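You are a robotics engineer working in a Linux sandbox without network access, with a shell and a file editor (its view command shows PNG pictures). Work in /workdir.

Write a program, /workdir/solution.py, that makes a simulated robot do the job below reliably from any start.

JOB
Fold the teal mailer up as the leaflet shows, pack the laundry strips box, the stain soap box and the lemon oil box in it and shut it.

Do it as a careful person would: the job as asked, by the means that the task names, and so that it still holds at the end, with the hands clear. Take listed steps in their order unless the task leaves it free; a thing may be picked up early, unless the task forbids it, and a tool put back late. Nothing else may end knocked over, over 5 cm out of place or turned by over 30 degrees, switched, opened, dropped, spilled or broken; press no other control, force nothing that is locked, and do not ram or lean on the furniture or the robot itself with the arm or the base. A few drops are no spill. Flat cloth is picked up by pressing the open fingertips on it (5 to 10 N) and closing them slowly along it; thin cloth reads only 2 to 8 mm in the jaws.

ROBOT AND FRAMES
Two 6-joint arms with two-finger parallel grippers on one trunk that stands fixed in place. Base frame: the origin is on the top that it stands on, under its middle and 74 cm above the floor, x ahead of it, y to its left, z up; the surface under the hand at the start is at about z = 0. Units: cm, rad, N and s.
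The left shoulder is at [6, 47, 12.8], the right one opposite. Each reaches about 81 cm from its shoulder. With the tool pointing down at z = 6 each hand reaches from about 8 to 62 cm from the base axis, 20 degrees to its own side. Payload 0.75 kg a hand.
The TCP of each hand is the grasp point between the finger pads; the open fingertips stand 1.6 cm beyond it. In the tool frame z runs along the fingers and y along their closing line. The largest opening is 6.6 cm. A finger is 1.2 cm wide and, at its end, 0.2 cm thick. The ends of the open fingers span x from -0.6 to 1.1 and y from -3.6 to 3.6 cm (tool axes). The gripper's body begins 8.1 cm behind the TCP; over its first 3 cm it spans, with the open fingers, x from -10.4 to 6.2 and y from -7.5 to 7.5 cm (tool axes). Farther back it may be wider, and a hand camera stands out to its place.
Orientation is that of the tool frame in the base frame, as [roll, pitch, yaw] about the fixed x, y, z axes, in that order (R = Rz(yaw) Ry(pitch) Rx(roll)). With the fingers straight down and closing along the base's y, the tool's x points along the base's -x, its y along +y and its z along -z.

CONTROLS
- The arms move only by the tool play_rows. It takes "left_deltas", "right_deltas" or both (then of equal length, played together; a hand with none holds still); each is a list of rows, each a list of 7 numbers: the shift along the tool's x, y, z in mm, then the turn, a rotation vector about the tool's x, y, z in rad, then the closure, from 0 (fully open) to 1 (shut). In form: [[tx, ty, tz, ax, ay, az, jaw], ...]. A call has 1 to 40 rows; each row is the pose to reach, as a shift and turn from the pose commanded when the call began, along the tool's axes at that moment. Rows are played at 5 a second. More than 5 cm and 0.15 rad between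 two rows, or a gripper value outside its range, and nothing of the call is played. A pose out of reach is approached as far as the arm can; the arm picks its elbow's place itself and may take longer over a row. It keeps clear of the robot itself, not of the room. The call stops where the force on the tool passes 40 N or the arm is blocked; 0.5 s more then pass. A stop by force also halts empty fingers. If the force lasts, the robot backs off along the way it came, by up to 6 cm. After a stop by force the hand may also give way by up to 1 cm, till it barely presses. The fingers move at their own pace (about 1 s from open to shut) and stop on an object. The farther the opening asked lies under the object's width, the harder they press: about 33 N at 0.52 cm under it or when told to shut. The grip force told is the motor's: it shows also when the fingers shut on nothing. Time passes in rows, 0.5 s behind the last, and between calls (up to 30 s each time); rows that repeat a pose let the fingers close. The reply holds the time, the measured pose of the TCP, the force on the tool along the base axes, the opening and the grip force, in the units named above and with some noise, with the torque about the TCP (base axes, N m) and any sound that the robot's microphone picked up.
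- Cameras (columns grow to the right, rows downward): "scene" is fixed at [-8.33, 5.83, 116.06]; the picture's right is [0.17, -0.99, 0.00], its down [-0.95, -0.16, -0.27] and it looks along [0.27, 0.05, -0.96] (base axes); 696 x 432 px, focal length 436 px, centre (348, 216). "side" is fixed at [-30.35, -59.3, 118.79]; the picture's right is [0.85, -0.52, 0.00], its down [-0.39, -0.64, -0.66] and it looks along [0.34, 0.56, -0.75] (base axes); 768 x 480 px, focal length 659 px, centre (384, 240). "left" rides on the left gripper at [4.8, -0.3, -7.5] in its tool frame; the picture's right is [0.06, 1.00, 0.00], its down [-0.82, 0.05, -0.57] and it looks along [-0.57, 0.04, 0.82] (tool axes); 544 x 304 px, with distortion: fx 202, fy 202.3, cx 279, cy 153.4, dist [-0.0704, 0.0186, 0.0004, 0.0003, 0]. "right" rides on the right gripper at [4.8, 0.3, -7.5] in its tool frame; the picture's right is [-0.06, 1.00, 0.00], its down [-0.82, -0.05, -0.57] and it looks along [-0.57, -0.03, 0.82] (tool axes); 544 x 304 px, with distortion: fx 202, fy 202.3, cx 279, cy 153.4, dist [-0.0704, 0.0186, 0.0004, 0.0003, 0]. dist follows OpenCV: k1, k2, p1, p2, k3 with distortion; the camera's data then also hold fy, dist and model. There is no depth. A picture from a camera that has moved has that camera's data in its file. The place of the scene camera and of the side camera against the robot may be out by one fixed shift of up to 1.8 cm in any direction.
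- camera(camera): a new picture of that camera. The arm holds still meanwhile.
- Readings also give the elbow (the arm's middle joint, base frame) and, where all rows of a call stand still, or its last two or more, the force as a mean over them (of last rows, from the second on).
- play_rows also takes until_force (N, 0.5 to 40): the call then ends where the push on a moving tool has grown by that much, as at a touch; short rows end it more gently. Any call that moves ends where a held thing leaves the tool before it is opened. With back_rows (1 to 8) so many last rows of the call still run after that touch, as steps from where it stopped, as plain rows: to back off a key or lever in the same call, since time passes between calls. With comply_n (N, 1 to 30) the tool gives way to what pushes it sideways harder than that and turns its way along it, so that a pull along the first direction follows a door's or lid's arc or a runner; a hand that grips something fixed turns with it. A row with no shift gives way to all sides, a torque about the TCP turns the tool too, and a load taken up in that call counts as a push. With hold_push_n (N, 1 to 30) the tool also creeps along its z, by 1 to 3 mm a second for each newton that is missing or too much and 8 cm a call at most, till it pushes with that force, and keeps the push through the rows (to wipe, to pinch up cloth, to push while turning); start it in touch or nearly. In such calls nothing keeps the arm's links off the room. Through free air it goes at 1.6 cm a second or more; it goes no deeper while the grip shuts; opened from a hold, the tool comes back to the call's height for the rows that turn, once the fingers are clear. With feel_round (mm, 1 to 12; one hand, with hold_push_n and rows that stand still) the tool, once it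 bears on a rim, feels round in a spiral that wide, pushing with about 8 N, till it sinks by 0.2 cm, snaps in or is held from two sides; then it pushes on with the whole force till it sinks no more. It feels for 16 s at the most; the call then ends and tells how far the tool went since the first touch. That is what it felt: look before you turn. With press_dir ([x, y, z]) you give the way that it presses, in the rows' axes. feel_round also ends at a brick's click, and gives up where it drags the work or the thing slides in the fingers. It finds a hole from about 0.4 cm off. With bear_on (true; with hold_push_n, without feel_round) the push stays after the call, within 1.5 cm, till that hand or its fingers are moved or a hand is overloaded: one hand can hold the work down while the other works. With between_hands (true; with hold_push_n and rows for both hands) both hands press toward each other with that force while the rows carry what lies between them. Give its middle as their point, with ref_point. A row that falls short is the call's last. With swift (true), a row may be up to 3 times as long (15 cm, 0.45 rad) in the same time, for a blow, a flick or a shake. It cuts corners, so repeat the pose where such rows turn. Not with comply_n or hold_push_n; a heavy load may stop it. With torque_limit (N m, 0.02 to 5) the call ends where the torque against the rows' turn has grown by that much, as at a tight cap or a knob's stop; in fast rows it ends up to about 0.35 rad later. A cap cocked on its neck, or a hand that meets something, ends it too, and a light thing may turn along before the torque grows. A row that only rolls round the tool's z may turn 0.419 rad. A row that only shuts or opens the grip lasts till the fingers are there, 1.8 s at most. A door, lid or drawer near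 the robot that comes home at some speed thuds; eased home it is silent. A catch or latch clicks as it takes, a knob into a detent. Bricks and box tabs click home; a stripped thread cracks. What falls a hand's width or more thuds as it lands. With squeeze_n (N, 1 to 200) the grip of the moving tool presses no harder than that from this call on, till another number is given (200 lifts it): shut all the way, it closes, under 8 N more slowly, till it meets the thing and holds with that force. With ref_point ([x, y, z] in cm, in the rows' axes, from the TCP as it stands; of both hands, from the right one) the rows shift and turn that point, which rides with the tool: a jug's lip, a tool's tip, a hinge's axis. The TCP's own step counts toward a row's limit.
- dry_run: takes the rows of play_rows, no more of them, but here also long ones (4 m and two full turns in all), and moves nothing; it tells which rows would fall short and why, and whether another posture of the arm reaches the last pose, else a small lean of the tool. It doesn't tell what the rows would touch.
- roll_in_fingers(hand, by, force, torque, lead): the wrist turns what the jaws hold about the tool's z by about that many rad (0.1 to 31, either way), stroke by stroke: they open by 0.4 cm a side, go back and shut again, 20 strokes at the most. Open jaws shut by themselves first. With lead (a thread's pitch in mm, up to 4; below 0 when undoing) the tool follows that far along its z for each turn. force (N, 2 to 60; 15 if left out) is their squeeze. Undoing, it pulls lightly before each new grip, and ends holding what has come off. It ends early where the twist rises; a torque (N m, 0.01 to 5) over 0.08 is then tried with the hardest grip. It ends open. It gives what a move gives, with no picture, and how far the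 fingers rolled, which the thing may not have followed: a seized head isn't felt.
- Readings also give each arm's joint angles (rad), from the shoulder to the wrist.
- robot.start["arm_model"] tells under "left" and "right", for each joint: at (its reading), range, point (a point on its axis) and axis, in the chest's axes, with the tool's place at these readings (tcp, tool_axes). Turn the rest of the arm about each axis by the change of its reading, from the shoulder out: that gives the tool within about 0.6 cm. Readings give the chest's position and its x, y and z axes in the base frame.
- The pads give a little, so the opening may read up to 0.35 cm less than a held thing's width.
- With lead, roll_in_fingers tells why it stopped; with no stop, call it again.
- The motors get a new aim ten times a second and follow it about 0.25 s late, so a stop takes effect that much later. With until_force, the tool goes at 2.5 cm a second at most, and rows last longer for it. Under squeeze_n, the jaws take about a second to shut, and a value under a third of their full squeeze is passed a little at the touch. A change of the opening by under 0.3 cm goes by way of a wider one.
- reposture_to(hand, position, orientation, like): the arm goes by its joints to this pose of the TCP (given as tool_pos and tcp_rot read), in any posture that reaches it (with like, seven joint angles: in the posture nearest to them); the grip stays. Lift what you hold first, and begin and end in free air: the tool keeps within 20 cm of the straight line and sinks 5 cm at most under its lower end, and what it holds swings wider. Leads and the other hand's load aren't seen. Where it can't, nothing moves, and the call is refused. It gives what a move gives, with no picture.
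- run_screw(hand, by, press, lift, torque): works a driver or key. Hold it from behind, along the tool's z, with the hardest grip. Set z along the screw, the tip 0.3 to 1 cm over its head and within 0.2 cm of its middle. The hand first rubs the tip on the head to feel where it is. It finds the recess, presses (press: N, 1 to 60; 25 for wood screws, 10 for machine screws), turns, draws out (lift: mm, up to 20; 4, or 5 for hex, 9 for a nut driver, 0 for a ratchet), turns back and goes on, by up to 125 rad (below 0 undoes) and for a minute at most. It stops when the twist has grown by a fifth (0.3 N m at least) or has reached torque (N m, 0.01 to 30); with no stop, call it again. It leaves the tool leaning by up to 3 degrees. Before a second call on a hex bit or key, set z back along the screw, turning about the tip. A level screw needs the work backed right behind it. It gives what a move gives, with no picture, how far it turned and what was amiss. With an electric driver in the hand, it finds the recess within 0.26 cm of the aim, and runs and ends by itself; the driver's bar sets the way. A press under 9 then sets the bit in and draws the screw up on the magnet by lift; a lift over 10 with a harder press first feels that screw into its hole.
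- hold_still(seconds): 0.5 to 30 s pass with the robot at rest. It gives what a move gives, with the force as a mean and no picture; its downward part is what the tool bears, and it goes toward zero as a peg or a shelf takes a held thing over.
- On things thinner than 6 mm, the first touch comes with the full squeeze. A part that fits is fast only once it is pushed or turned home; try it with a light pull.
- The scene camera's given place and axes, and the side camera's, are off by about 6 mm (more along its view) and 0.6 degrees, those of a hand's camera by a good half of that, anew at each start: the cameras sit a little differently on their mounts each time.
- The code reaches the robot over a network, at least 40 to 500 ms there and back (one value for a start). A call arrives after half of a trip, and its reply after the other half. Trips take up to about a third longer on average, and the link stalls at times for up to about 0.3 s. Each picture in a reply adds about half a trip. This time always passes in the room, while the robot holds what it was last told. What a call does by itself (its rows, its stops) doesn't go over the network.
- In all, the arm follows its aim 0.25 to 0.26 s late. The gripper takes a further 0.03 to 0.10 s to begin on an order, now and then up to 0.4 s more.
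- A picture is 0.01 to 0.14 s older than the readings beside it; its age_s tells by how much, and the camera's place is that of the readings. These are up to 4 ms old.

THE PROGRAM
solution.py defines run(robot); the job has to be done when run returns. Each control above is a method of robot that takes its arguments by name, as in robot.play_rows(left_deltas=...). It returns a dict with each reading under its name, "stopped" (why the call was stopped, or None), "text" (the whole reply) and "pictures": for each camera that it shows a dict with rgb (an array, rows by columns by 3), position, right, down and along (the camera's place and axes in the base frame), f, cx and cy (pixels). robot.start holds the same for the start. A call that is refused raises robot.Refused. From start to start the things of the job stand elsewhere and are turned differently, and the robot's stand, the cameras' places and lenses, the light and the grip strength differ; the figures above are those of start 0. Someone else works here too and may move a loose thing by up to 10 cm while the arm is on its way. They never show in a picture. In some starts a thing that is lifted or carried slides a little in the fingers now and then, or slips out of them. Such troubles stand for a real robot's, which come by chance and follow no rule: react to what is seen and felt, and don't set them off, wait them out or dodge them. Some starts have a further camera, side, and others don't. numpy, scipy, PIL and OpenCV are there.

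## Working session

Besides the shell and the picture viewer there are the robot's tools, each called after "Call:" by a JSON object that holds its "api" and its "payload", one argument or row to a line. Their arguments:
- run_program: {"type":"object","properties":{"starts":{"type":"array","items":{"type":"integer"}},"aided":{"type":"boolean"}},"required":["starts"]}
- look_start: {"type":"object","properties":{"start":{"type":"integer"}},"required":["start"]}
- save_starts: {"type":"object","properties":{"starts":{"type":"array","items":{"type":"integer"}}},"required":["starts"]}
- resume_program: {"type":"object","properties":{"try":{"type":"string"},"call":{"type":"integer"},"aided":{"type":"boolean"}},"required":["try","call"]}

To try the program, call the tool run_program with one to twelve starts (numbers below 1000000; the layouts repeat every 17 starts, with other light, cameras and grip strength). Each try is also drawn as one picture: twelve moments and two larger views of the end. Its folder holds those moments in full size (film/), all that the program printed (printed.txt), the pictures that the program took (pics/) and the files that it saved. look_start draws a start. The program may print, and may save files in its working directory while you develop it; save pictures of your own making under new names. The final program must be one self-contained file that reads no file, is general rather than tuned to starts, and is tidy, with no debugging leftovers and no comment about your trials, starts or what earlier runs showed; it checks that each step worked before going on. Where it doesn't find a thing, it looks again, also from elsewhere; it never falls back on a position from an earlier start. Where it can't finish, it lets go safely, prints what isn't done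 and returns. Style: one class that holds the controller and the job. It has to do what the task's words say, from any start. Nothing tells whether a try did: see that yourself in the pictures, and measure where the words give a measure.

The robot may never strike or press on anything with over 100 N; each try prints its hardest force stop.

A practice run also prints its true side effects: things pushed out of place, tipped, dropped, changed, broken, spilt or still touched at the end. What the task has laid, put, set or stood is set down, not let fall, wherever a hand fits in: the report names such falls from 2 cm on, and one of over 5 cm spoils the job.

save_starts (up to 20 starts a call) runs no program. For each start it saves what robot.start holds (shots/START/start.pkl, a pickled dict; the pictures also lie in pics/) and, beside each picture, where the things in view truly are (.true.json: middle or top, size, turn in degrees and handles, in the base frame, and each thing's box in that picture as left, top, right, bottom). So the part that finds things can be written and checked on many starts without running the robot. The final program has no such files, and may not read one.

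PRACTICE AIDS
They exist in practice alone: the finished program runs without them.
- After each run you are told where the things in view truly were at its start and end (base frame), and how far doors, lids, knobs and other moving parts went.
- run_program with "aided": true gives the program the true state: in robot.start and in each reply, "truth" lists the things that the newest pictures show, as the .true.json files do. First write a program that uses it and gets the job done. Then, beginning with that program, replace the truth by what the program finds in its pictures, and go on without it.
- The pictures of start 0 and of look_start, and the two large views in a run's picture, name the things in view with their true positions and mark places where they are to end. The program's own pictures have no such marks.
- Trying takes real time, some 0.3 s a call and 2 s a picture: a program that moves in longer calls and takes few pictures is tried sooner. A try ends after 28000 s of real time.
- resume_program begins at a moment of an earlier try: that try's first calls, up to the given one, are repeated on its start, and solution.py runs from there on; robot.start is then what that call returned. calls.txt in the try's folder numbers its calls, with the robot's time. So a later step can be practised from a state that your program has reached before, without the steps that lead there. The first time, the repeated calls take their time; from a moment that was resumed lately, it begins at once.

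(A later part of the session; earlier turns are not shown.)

Call:
{"api": "run_program", "payload": {
  "starts": [1,3,4,5,6,7],
  "aided": true
}}

```text
start 1: the program ran to its end; ended at 1479 s after 978 calls; force stops 0; side effects: none; picture: runs/068_start1/film.png
truly, at the start (base frame, cm): teal mailer middle [10.0, -22.6, 0.2], turned 87.0 degrees; laundry strips box middle [5.9, 29.0, 1.7], turned -11.0 degrees; teal mailer inside top [9.6, -22.5, 0.3], turned 87.0 degrees; stain soap box middle [4.1, 20.1, 1.8], turned -11.0 degrees; lemon oil box middle [2.4, 11.8, 1.8], turned -11.0 degrees; teal mailer front wall middle [19.9, -23.0, 0.2], turned to 0.0 degrees (shut 90.0, open 0.0); teal mailer right front ear middle [20.4, -10.2, 0.2], turned to 0.0 degrees (shut 90.0, open 0.0); teal mailer right inner wall middle [11.0, -1.0, 0.2], turned to 0.0 degrees (shut 90.0, open 0.0); teal mailer right wall top middle [10.9, -4.8, 0.2], turned to 0.0 degrees (shut 90.0, open 0.0); teal mailer right outer wall middle [10.7, -8.7, 0.2], turned to 0.0 degrees (shut 90.0, open 0.0); teal mailer left front ear middle [19.2, -35.9, 0.2], turned to -0.0 degrees (shut 90.0, open 0.0); small black board middle [4.2, 20.4, 0.5], turned -11.0 degrees; teal mailer left outer wall middle [9.3, -36.4, 0.2], turned to 0.0 degrees (shut 90.0, open 0.0); teal mailer right back ear middle [0.8, -9.2, 0.2], turned to 0.0 degrees (shut 90.0, open 0.0); teal mailer back wall middle [0.0, -22.1, 0.2], turned to -0.0 degrees (shut 90.0, open 0.0)
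truly, at the end (base frame, cm): teal mailer middle [-41.5, 10.6, 0.2], turned 54.0 degrees; laundry strips box middle [-38.1, 15.3, 1.1], turned -35.0 degrees; teal mailer inside top [-41.8, 10.8, 0.3], turned 54.0 degrees; stain soap box middle [-45.0, 6.0, 1.2], turned -36.0 degrees; lemon oil box middle [-41.6, 10.5, 1.2], turned -36.0 degrees; teal mailer tuck flap middle [-35.8, 6.4, 14.0], turned to 41.5 degrees (shut 90.0, open 0.0); teal mailer right lid wing middle [-35.9, 17.7, 8.7], turned to 93.5 degrees (shut 90.0, open 0.0); teal mailer right wall top middle [-35.6, 18.7, 7.3], turned to 88.8 degrees (shut 90.0, open 0.0); teal mailer right front ear middle [-32.7, 16.6, 3.7], turned to 89.6 degrees (shut 90.0, open 0.0); teal mailer front wall middle [-36.2, 6.7, 3.7], turned to 87.9 degrees (shut 90.0, open 0.0); teal mailer lid middle [-42.5, 11.3, 10.8], turned to 55.1 degrees (shut 90.0, open 0.0); teal mailer right outer wall middle [-35.4, 19.0, 3.7], turned to 89.6 degrees (shut 90.0, open 0.0); teal mailer left lid wing middle [-46.4, 3.2, 8.7], turned to 97.0 degrees (shut 90.0, open 0.0); teal mailer right inner wall middle [-35.8, 18.4, 3.8], turned to 90.6 degrees (shut 90.0, open 0.0); teal mailer left front ear middle [-44.4, 0.3, 3.7], turned to 89.6 degrees (shut 90.0, open 0.0); teal mailer left wall top middle [-47.3, 2.4, 7.3], turned to 81.9 degrees (shut 90.0, open 0.0)
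truly, parts that move: teal mailer front wall turns from 90 (shut) to 0 (open) degrees: 0 at the start, 0 to 161 on the way, 87.9 at the end; teal mailer right front ear turns from 90 (shut) to 0 (open) degrees: 0 at the start, -76.5 to 102 on the way, 89.6 at the end; teal mailer right inner wall turns from 90 (shut) to 0 (open) degrees: 0 at the start, 0 to 107.3 on the way, 90.6 at the end; teal mailer right wall top turns from 90 (shut) to 0 (open) degrees: 0 at the start, 0 to 91.9 on the way, 88.8 at the end; teal mailer right outer wall turns from 90 (shut) to 0 (open) degrees: 0 at the start, -0.1 to 90.3 on the way, 89.6 at the end; teal mailer left front ear turns from 90 (shut) to 0 (open) degrees: -0 at the start, -76.5 to 101.7 on the way, 89.6 at the end; teal mailer left outer wall turns from 90 (shut) to 0 (open) degrees: 0 at the start, -0.1 to 90.3 on the way, 89.7 at the end; teal mailer right back ear turns from 90 (shut) to 0 (open) degrees: 0 at the start, 0 to 145.3 on the way, 89.6 at the end

start 3: the program ran to its end; ended at 177 s after 100 calls; force stops 0; side effects: none; picture: runs/068_start3/film.png
truly, at the start (base frame, cm): teal mailer middle [6.5, 22.9, 0.2], turned -78.0 degrees; laundry strips box middle [26.9, -7.0, 1.7], turned -23.0 degrees; teal mailer inside top [6.9, 23.0, 0.3], turned -78.0 degrees; stain soap box middle [23.4, -15.4, 1.8], turned -23.0 degrees; lemon oil box middle [20.1, -23.2, 1.8], turned -23.0 degrees; small black board middle [23.5, -15.1, 0.5], turned -23.0 degrees; teal mailer tuck flap middle [35.0, 28.9, 0.2], turned to -0.0 degrees (shut 90.0, open 0.0); teal mailer lid middle [25.8, 27.0, 0.2], turned to -0.0 degrees (shut 90.0, open 0.0); teal mailer left lid wing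 middle [23.4, 38.6, 0.2], turned to 0.0 degrees (shut 90.0, open 0.0); teal mailer right lid wing middle [28.3, 15.4, 0.2], turned to 0.0 degrees (shut 90.0, open 0.0); teal mailer back wall middle [16.2, 24.9, 0.2], turned to -0.0 degrees (shut 90.0, open 0.0); teal mailer right inner wall middle [10.9, 1.7, 0.2], turned to 0.0 degrees (shut 90.0, open 0.0); teal mailer right back ear middle [18.7, 12.3, 0.2], turned to 0.0 degrees (shut 90.0, open 0.0); teal mailer right wall top middle [10.2, 5.5, 0.2], turned to 0.0 degrees (shut 90.0, open 0.0); teal mailer left back ear middle [13.4, 37.5, 0.2], turned to 0.0 degrees (shut 90.0, open 0.0); teal mailer right outer wall middle [9.4, 9.3, 0.2], turned to 0.0 degrees (shut 90.0, open 0.0)
truly, at the end (base frame, cm): teal mailer middle [28.1, 26.5, 0.2], turned -101.0 degrees; laundry strips box middle [27.0, -7.1, 1.7], turned -23.0 degrees; teal mailer inside top [28.5, 26.4, 0.3], turned -101.0 degrees; stain soap box middle [23.5, -15.4, 1.8], turned -23.0 degrees; lemon oil box middle [20.1, -23.2, 1.8], turned -23.0 degrees; teal mailer left outer wall middle [30.8, 40.2, 0.2], turned to 0.0 degrees (shut 90.0, open 0.0); teal mailer left wall top middle [31.5, 44.0, 0.2], turned to -0.0 degrees (shut 90.0, open 0.0); teal mailer left front ear middle [21.2, 41.0, 1.5], turned to 0.0 degrees (shut 90.0, open 0.0); teal mailer left inner wall middle [32.2, 47.7, 0.2], turned to 0.0 degrees (shut 90.0, open 0.0); teal mailer left back ear middle [40.2, 37.3, 0.2], turned to 0.2 degrees (shut 90.0, open 0.0); teal mailer right inner wall middle [24.1, 5.3, 0.2], turned to 0.2 degrees (shut 90.0, open 0.0); teal mailer right wall top middle [24.8, 9.1, 0.2], turned to 0.2 degrees (shut 90.0, open 0.0); teal mailer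 right back ear middle [35.3, 12.0, 0.2], turned to 0.1 degrees (shut 90.0, open 0.0); teal mailer right outer wall middle [25.5, 12.9, 0.2], turned to 0.2 degrees (shut 90.0, open 0.0); teal mailer front wall middle [18.7, 28.3, 1.5], turned to 23.2 degrees (shut 90.0, open 0.0); teal mailer back wall middle [37.9, 24.6, 0.2], turned to -0.0 degrees (shut 90.0, open 0.0)
truly, parts that move: teal mailer tuck flap turns from 90 (shut) to 0 (open) degrees: -0 at the start, -0 to -0 on the way, 0 at the end; teal mailer lid turns from 90 (shut) to 0 (open) degrees: -0 at the start, -0 to -0 on the way, -0 at the end; teal mailer left lid wing turns from 90 (shut) to 0 (open) degrees: 0 at the start, 0 to 0.1 on the way, 0.1 at the end; teal mailer right lid wing turns from 90 (shut) to 0 (open) degrees: 0 at the start, 0 to 0.3 on the way, 0.3 at the end; teal mailer back wall turns from 90 (shut) to 0 (open) degrees: -0 at the start, -0 to -0 on the way, -0 at the end; teal mailer right inner wall turns from 90 (shut) to 0 (open) degrees: 0 at the start, 0 to 0.3 on the way, 0.2 at the end; teal mailer right back ear turns from 90 (shut) to 0 (open) degrees: 0 at the start, 0 to 0.1 on the way, 0.1 at the end; teal mailer right wall top turns from 90 (shut) to 0 (open) degrees: 0 at the start, 0 to 0.3 on the way, 0.2 at the end

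start 4: the program ran to its end; ended at 405 s after 275 calls; force stops 0; side effects: none; picture: runs/068_start4/film.png
truly, at the start (base frame, cm): teal mailer middle [10.0, 23.1, 0.2], turned -64.0 degrees; laundry strips box middle [16.9, -22.8, 1.7], turned 128.0 degrees; teal mailer inside top [10.4, 23.3, 0.3], turned -64.0 degrees; stain soap box middle [24.1, -17.3, 1.8], turned 128.0 degrees; lemon oil box middle [30.9, -12.1, 1.8], turned 128.0 degrees; small black board middle [23.9, -17.4, 0.5], turned 128.0 degrees; teal mailer right inner wall middle [19.4, 3.6, 0.2], turned to 0.0 degrees (shut 90.0, open 0.0); teal mailer right lid wing middle [33.0, 21.0, 0.2], turned to 0.0 degrees (shut 90.0, open 0.0); teal mailer right back ear middle [24.5, 15.8, 0.2], turned to 0.0 degrees (shut 90.0, open 0.0); teal mailer right wall top middle [17.8, 7.1, 0.2], turned to 0.0 degrees (shut 90.0, open 0.0); teal mailer lid middle [27.8, 31.7, 0.2], turned to -0.0 degrees (shut 90.0, open 0.0); teal mailer back wall middle [19.0, 27.4, 0.2], turned to -0.0 degrees (shut 90.0, open 0.0); teal mailer right outer wall middle [16.1, 10.6, 0.2], turned to 0.0 degrees (shut 90.0, open 0.0); teal mailer tuck flap middle [36.3, 35.8, 0.2], turned to -0.0 degrees (shut 90.0, open 0.0); teal mailer right front ear middle [6.8, 7.2, 0.2], turned to -0.0 degrees (shut 90.0, open 0.0); teal mailer left lid wing middle [22.7, 42.4, 0.2], turned to 0.0 degrees (shut 90.0, open 0.0)
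truly, at the end (base frame, cm): teal mailer middle [26.3, 22.6, 0.2], turned -85.0 degrees; laundry strips box middle [17.1, -23.1, 1.7], turned 124.0 degrees; teal mailer inside top [26.7, 22.7, 0.3], turned -85.0 degrees; stain soap box middle [24.6, -18.0, 1.8], turned 124.0 degrees; lemon oil box middle [31.5, -13.1, 1.8], turned 125.0 degrees; teal mailer left outer wall middle [25.1, 36.5, 0.2], turned to 0.0 degrees (shut 90.0, open 0.0); teal mailer left wall top middle [24.8, 40.3, 0.2], turned to 0.0 degrees (shut 90.0, open 0.0); teal mailer left back ear middle [35.0, 36.3, 0.2], turned to 0.3 degrees (shut 90.0, open 0.0); teal mailer left inner wall middle [24.4, 44.1, 0.2], turned to 0.0 degrees (shut 90.0, open 0.0); teal mailer right inner wall middle [28.3, 1.1, 0.2], turned to 0.2 degrees (shut 90.0, open 0.0); teal mailer right wall top middle [27.9, 4.9, 0.2], turned to 0.2 degrees (shut 90.0, open 0.0); teal mailer right back ear middle [37.3, 10.7, 0.2], turned to 0.0 degrees (shut 90.0, open 0.0); teal mailer right outer wall middle [27.6, 8.8, 0.2], turned to 0.0 degrees (shut 90.0, open 0.0); teal mailer left front ear middle [15.4, 34.6, 0.2], turned to 0.0 degrees (shut 90.0, open 0.0); teal mailer back wall middle [36.3, 23.5, 0.2], turned to -0.0 degrees (shut 90.0, open 0.0); teal mailer left lid wing middle [45.0, 36.2, 0.2], turned to 0.2 degrees (shut 90.0, open 0.0)
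truly, parts that move: teal mailer right inner wall turns from 90 (shut) to 0 (open) degrees: 0 at the start, 0 to 0.2 on the way, 0.2 at the end; teal mailer right lid wing turns from 90 (shut) to 0 (open) degrees: 0 at the start, 0 to 0.5 on the way, 0.5 at the end; teal mailer right back ear turns from 90 (shut) to 0 (open) degrees: 0 at the start, 0 to 0 on the way, 0 at the end; teal mailer right wall top turns from 90 (shut) to 0 (open) degrees: 0 at the start, -0.1 to 0.2 on the way, 0.2 at the end; teal mailer lid turns from 90 (shut) to 0 (open) degrees: -0 at the start, -0 to 0.1 on the way, 0 at the end; teal mailer back wall turns from 90 (shut) to 0 (open) degrees: -0 at the start, -0 to -0 on the way, -0 at the end; teal mailer right outer wall turns from 90 (shut) to 0 (open) degrees: 0 at the start, 0 to 0.2 on the way, 0 at the end; teal mailer tuck flap turns from 90 (shut) to 0 (open) degrees: -0 at the start, -0.1 to -0 on the way, -0.1 at the end

start 5: the program ran to its end; ended at 1225 s after 780 calls; force stops 0; side effects: none; picture: runs/068_start5/film.png
truly, at the start (base frame, cm): teal mailer middle [9.7, 28.1, 0.2], turned -90.0 degrees; laundry strips box middle [15.1, -15.4, 1.7], turned 72.0 degrees; teal mailer inside top [10.1, 28.1, 0.3], turned -90.0 degrees; stain soap box middle [23.7, -18.2, 1.8], turned 72.0 degrees; lemon oil box middle [31.8, -20.7, 1.8], turned 72.0 degrees; teal mailer tuck flap middle [38.9, 28.3, 0.2], turned to -0.0 degrees (shut 90.0, open 0.0); teal mailer lid middle [29.4, 28.2, 0.2], turned to -0.0 degrees (shut 90.0, open 0.0); teal mailer right lid wing middle [29.6, 16.3, 0.2], turned to 0.0 degrees (shut 90.0, open 0.0); small black board middle [23.5, -18.1, 0.5],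 turned 72.0 degrees; teal mailer back wall middle [19.7, 28.2, 0.2], turned to -0.0 degrees (shut 90.0, open 0.0); teal mailer left lid wing middle [29.4, 40.1, 0.2], turned to 0.0 degrees (shut 90.0, open 0.0); teal mailer right back ear middle [19.6, 15.3, 0.2], turned to 0.0 degrees (shut 90.0, open 0.0); teal mailer left back ear middle [19.5, 41.0, 0.2], turned to 0.0 degrees (shut 90.0, open 0.0); teal mailer right inner wall middle [9.8, 6.5, 0.2], turned to 0.0 degrees (shut 90.0, open 0.0); teal mailer right wall top middle [9.8, 10.3, 0.2], turned to 0.0 degrees (shut 90.0, open 0.0); teal mailer right outer wall middle [9.8, 14.2, 0.2], turned to 0.0 degrees (shut 90.0, open 0.0)
truly, at the end (base frame, cm): teal mailer middle [53.5, 12.2, 0.2], turned -48.0 degrees; laundry strips box middle [57.5, 8.0, 1.1], turned -138.0 degrees; teal mailer inside top [53.8, 12.5, 0.3], turned -48.0 degrees; stain soap box middle [49.4, 17.1, 1.2], turned -140.0 degrees; lemon oil box middle [53.4, 12.5, 1.2], turned -138.0 degrees; teal mailer tuck flap middle [48.0, 7.3, 14.2], turned to 32.2 degrees (shut 90.0, open 0.0); teal mailer left lid wing middle [47.1, 18.7, 8.5], turned to 91.6 degrees (shut 90.0, open 0.0); teal mailer left wall top middle [46.8, 19.7, 7.3], turned to 78.0 degrees (shut 90.0, open 0.0); teal mailer left front ear middle [44.2, 17.3, 3.6], turned to 89.6 degrees (shut 90.0, open 0.0); teal mailer left outer wall middle [46.6, 19.9, 3.7], turned to 89.7 degrees (shut 90.0, open 0.0); teal mailer left inner wall middle [47.1, 19.4, 3.9], turned to 101.3 degrees (shut 90.0, open 0.0); teal mailer lid middle [54.3, 12.9, 10.7], turned to 55.4 degrees (shut 90.0, open 0.0); teal mailer front wall middle [48.7, 7.9, 3.7], turned to 90.0 degrees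 (shut 90.0, open 0.0); teal mailer left back ear middle [49.4, 22.0, 3.5], turned to 89.6 degrees (shut 90.0, open 0.0); teal mailer right wall top middle [60.1, 4.7, 7.3], turned to 82.5 degrees (shut 90.0, open 0.0); teal mailer right front ear middle [57.5, 2.4, 3.6], turned to 89.6 degrees (shut 90.0, open 0.0)
truly, parts that move: teal mailer tuck flap turns from 90 (shut) to 0 (open) degrees: -0 at the start, -0 to 110.8 on the way, 32.2 at the end; teal mailer lid turns from 90 (shut) to 0 (open) degrees: -0 at the start, -4 to 88.4 on the way, 55.4 at the end; teal mailer right lid wing turns from 90 (shut) to 0 (open) degrees: 0 at the start, 0 to 172 on the way, 94.7 at the end; teal mailer back wall turns from 90 (shut) to 0 (open) degrees: -0 at the start, -0.1 to 91.1 on the way, 90.9 at the end; teal mailer left lid wing turns from 90 (shut) to 0 (open) degrees: 0 at the start, 0 to 172 on the way, 91.6 at the end; teal mailer right back ear turns from 90 (shut) to 0 (open) degrees: 0 at the start, 0 to 143.1 on the way, 89.6 at the end; teal mailer left back ear turns from 90 (shut) to 0 (open) degrees: 0 at the start, 0 to 147.6 on the way, 89.6 at the end; teal mailer right inner wall turns from 90 (shut) to 0 (open) degrees: 0 at the start, 0 to 110.1 on the way, 96.9 at the end

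start 6: the program ran to its end; ended at 987 s after 710 calls; force stops 1, the hardest at 40 N; side effects: none; picture: runs/068_start6/film.png
truly, at the start (base frame, cm): teal mailer middle [3.7, 18.8, 0.2], turned -95.0 degrees; laundry strips box middle [25.3, -28.4, 1.7], turned 179.0 degrees; teal mailer inside top [4.1, 18.8, 0.3], turned -95.0 degrees; stain soap box middle [25.6, -19.3, 1.8], turned 179.0 degrees; lemon oil box middle [25.8, -10.8, 1.8], turned 179.0 degrees; small black board middle [25.6, -19.6, 0.5], turned 179.0 degrees; teal mailer tuck flap middle [32.7, 16.1, 0.2], turned to -0.0 degrees (shut 90.0, open 0.0); teal mailer right lid wing middle [22.3, 5.1, 0.2], turned to 0.0 degrees (shut 90.0, open 0.0); teal mailer lid middle [23.3, 17.0, 0.2], turned to -0.0 degrees (shut 90.0, open 0.0); teal mailer left lid wing middle [24.5, 28.8, 0.2], turned to 0.0 degrees (shut 90.0, open 0.0); teal mailer back wall middle [13.6, 17.9, 0.2], turned to -0.0 degrees (shut 90.0, open 0.0); teal mailer right back ear middle [12.3, 5.1, 0.2], turned to 0.0 degrees (shut 90.0, open 0.0); teal mailer left back ear middle [14.6, 30.7, 0.2], turned to 0.0 degrees (shut 90.0, open 0.0); teal mailer right inner wall middle [1.7, -2.7, 0.2], turned to 0.0 degrees (shut 90.0, open 0.0); teal mailer right wall top middle [2.0, 1.1, 0.2], turned to 0.0 degrees (shut 90.0, open 0.0); teal mailer right outer wall middle [2.4, 5.0, 0.2], turned to 0.0 degrees (shut 90.0, open 0.0)
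truly, at the end (base frame, cm): teal mailer middle [43.2, -0.3, 0.2], turned -75.0 degrees; laundry strips box middle [45.3, -5.1, 1.1], turned 17.0 degrees; teal mailer inside top [43.6, -0.2, 0.3], turned -75.0 degrees; stain soap box middle [25.6, -19.3, 1.8], turned 179.0 degrees; lemon oil box middle [25.8, -10.8, 1.8], turned 179.0 degrees; teal mailer right wall top middle [45.8, -10.0, 7.3], turned to 78.3 degrees (shut 90.0, open 0.0); teal mailer tuck flap middle [50.4, 1.6, 22.9], turned to 0.0 degrees (shut 90.0, open 0.0); teal mailer right front ear middle [42.1, -11.0, 3.8], turned to 89.6 degrees (shut 90.0, open 0.0); teal mailer right lid wing middle [53.1, -10.0, 13.5], turned to 0.1 degrees (shut 90.0, open 0.0); teal mailer front wall middle [36.7, -2.1, 3.7], turned to 85.1 degrees (shut 90.0, open 0.0); teal mailer lid middle [50.1, 1.5, 13.5], turned to 1.7 degrees (shut 90.0, open 0.0); teal mailer right inner wall middle [45.7, -9.7, 3.9], turned to 101.0 degrees (shut 90.0, open 0.0); teal mailer left lid wing middle [47.0, 13.0, 13.5], turned to 0.1 degrees (shut 90.0, open 0.0); teal mailer right outer wall middle [45.9, -10.3, 3.7], turned to 89.7 degrees (shut 90.0, open 0.0); teal mailer left wall top middle [40.6, 9.3, 7.3], turned to 80.1 degrees (shut 90.0, open 0.0); teal mailer left front ear middle [36.9, 8.3, 3.8], turned to 89.5 degrees (shut 90.0, open 0.0)
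truly, parts that move: teal mailer tuck flap turns from 90 (shut) to 0 (open) degrees: -0 at the start, -0 to 0.1 on the way, 0 at the end; teal mailer right lid wing turns from 90 (shut) to 0 (open) degrees: 0 at the start, 0 to 0.2 on the way, 0.1 at the end; teal mailer lid turns from 90 (shut) to 0 (open) degrees: -0 at the start, -0 to 4.7 on the way, 1.7 at the end; teal mailer left lid wing turns from 90 (shut) to 0 (open) degrees: 0 at the start, 0 to 0.2 on the way, 0.1 at the end; teal mailer back wall turns from 90 (shut) to 0 (open) degrees: -0 at the start, -0 to 86.7 on the way, 86.2 at the end; teal mailer right back ear turns from 90 (shut) to 0 (open) degrees: 0 at the start, 0 to 141.8 on the way, 89.6 at the end; teal mailer left back ear turns from 90 (shut) to 0 (open) degrees: 0 at the start, 0 to 141.2 on the way, 89.6 at the end; teal mailer right inner wall turns from 90 (shut) to 0 (open) degrees: 0 at the start, 0 to 110.1 on the way, 101 at the end

start 7: the program ran to its end; ended at 1041 s after 673 calls; force stops 0; side effects: none; picture: runs/068_start7/film.png
truly, at the start (base frame, cm): teal mailer middle [5.0, 18.2, 0.2], turned -104.0 degrees; laundry strips box middle [9.4, -23.9, 1.7], turned 73.0 degrees; teal mailer inside top [5.4, 18.1, 0.3], turned -104.0 degrees; stain soap box middle [18.1, -26.6, 1.8], turned 73.0 degrees; lemon oil box middle [26.2, -29.1, 1.8], turned 73.0 degrees; teal mailer right lid wing middle [21.3, 1.9, 0.2], turned to 0.0 degrees (shut 90.0, open 0.0); teal mailer tuck flap middle [33.3, 11.2, 0.2], turned to -0.0 degrees (shut 90.0, open 0.0); teal mailer lid middle [24.2, 13.4, 0.2], turned to -0.0 degrees (shut 90.0, open 0.0); teal mailer right back ear middle [11.4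, 3.3, 0.2], turned to 0.0 degrees (shut 90.0, open 0.0); teal mailer back wall middle [14.7, 15.8, 0.2], turned to -0.0 degrees (shut 90.0, open 0.0); small black board middle [17.8, -26.5, 0.5], turned 73.0 degrees; teal mailer left lid wing middle [27.1, 24.9, 0.2], turned to 0.0 degrees (shut 90.0, open 0.0); teal mailer right outer wall middle [1.6, 4.7, 0.2], turned to 0.0 degrees (shut 90.0, open 0.0); teal mailer right inner wall middle [-0.2, -2.8, 0.2], turned to 0.0 degrees (shut 90.0, open 0.0); teal mailer left back ear middle [17.6, 28.3, 0.2], turned to 0.0 degrees (shut 90.0, open 0.0); teal mailer right front ear middle [-7.6, 8.1, 0.2], turned to -0.0 degrees (shut 90.0, open 0.0)
truly, at the end (base frame, cm): teal mailer middle [33.0, -7.7, 0.2], turned -120.0 degrees; laundry strips box middle [30.8, -12.6, 1.1], turned 151.0 degrees; teal mailer inside top [33.4, -7.9, 0.3], turned -120.0 degrees; stain soap box middle [36.0, -3.3, 1.2], turned 151.0 degrees; lemon oil box middle [33.5, -7.8, 1.2], turned 151.0 degrees; teal mailer right wall top middle [28.1, -16.4, 7.3], turned to 80.6 degrees (shut 90.0, open 0.0); teal mailer left wall top middle [38.0, 1.0, 7.3], turned to 81.1 degrees (shut 90.0, open 0.0); teal mailer right front ear middle [25.0, -14.6, 3.6], turned to 89.6 degrees (shut 90.0, open 0.0); teal mailer left front ear middle [34.9, 2.8, 3.6], turned to 89.6 degrees (shut 90.0, open 0.0); teal mailer right lid wing middle [28.7, -15.6, 4.4], turned to 94.0 degrees (shut 90.0, open 0.0); teal mailer right outer wall middle [27.9, -16.7, 3.7], turned to 89.7 degrees (shut 90.0, open 0.0); teal mailer right inner wall middle [28.2, -16.1, 3.9], turned to 98.7 degrees (shut 90.0, open 0.0); teal mailer left lid wing middle [37.6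, 0.0, 4.4], turned to 94.0 degrees (shut 90.0, open 0.0); teal mailer left inner wall middle [37.8, 0.7, 3.9], turned to 98.2 degrees (shut 90.0, open 0.0); teal mailer left outer wall middle [38.1, 1.3, 3.7], turned to 89.7 degrees (shut 90.0, open 0.0); teal mailer lid middle [33.1, -7.8, 7.0], turned to 91.8 degrees (shut 90.0, open 0.0)
truly, parts that move: teal mailer right lid wing turns from 90 (shut) to 0 (open) degrees: 0 at the start, 0 to 172 on the way, 94 at the end; teal mailer tuck flap turns from 90 (shut) to 0 (open) degrees: -0 at the start, -0 to 134.4 on the way, 87.7 at the end; teal mailer lid turns from 90 (shut) to 0 (open) degrees: -0 at the start, -1.4 to 91.9 on the way, 91.8 at the end; teal mailer right back ear turns from 90 (shut) to 0 (open) degrees: 0 at the start, 0 to 144.3 on the way, 89.6 at the end; teal mailer back wall turns from 90 (shut) to 0 (open) degrees: -0 at the start, -0 to 90.5 on the way, 89.4 at the end; teal mailer left lid wing turns from 90 (shut) to 0 (open) degrees: 0 at the start, 0 to 172 on the way, 94 at the end; teal mailer right outer wall turns from 90 (shut) to 0 (open) degrees: 0 at the start, 0 to 90.3 on the way, 89.7 at the end; teal mailer right inner wall turns from 90 (shut) to 0 (open) degrees: 0 at the start, 0 to 109.7 on the way, 98.7 at the end
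```

```bash
cd /workdir; ls runs | tail -6
```

```text
068_start1
068_start3
068_start4
068_start5
068_start6
068_start7
```

```bash
cd /workdir; ls; ls runs | tail -20; wc -l src/*.py dev/job.py; for s in 1 3 4 5 6 7; do echo "--- $s"; wc -l runs/068_start$s/log.txt; cat runs/068_start$s/printed.txt | tail -5; done
```

```text
build.sh
dev
pics
runs
shots
solution.py
src
start0
tmp
056_start2
057_start2
058_start2
059_start1
059_start2
059_start3
060_start3
061_start2
062_start3
063_start3
064_start3
065_start3
066_start3
067_start3
068_start1
068_start3
068_start4
068_start5
068_start6
068_start7
   345 src/a_base.py
   250 src/b_arms.py
   389 src/c_eyes.py
   232 src/d_plan.py
   339 src/e_fold.py
   144 src/f_pack.py
  1699 dev/job.py
  3398 total
--- 1
201 runs/068_start1/log.txt
--- 3
25 runs/068_start3/log.txt
--- 4
94 runs/068_start4/log.txt
--- 5
167 runs/068_start5/log.txt
--- 6
190 runs/068_start6/log.txt
--- 7
144 runs/068_start7/log.txt
```

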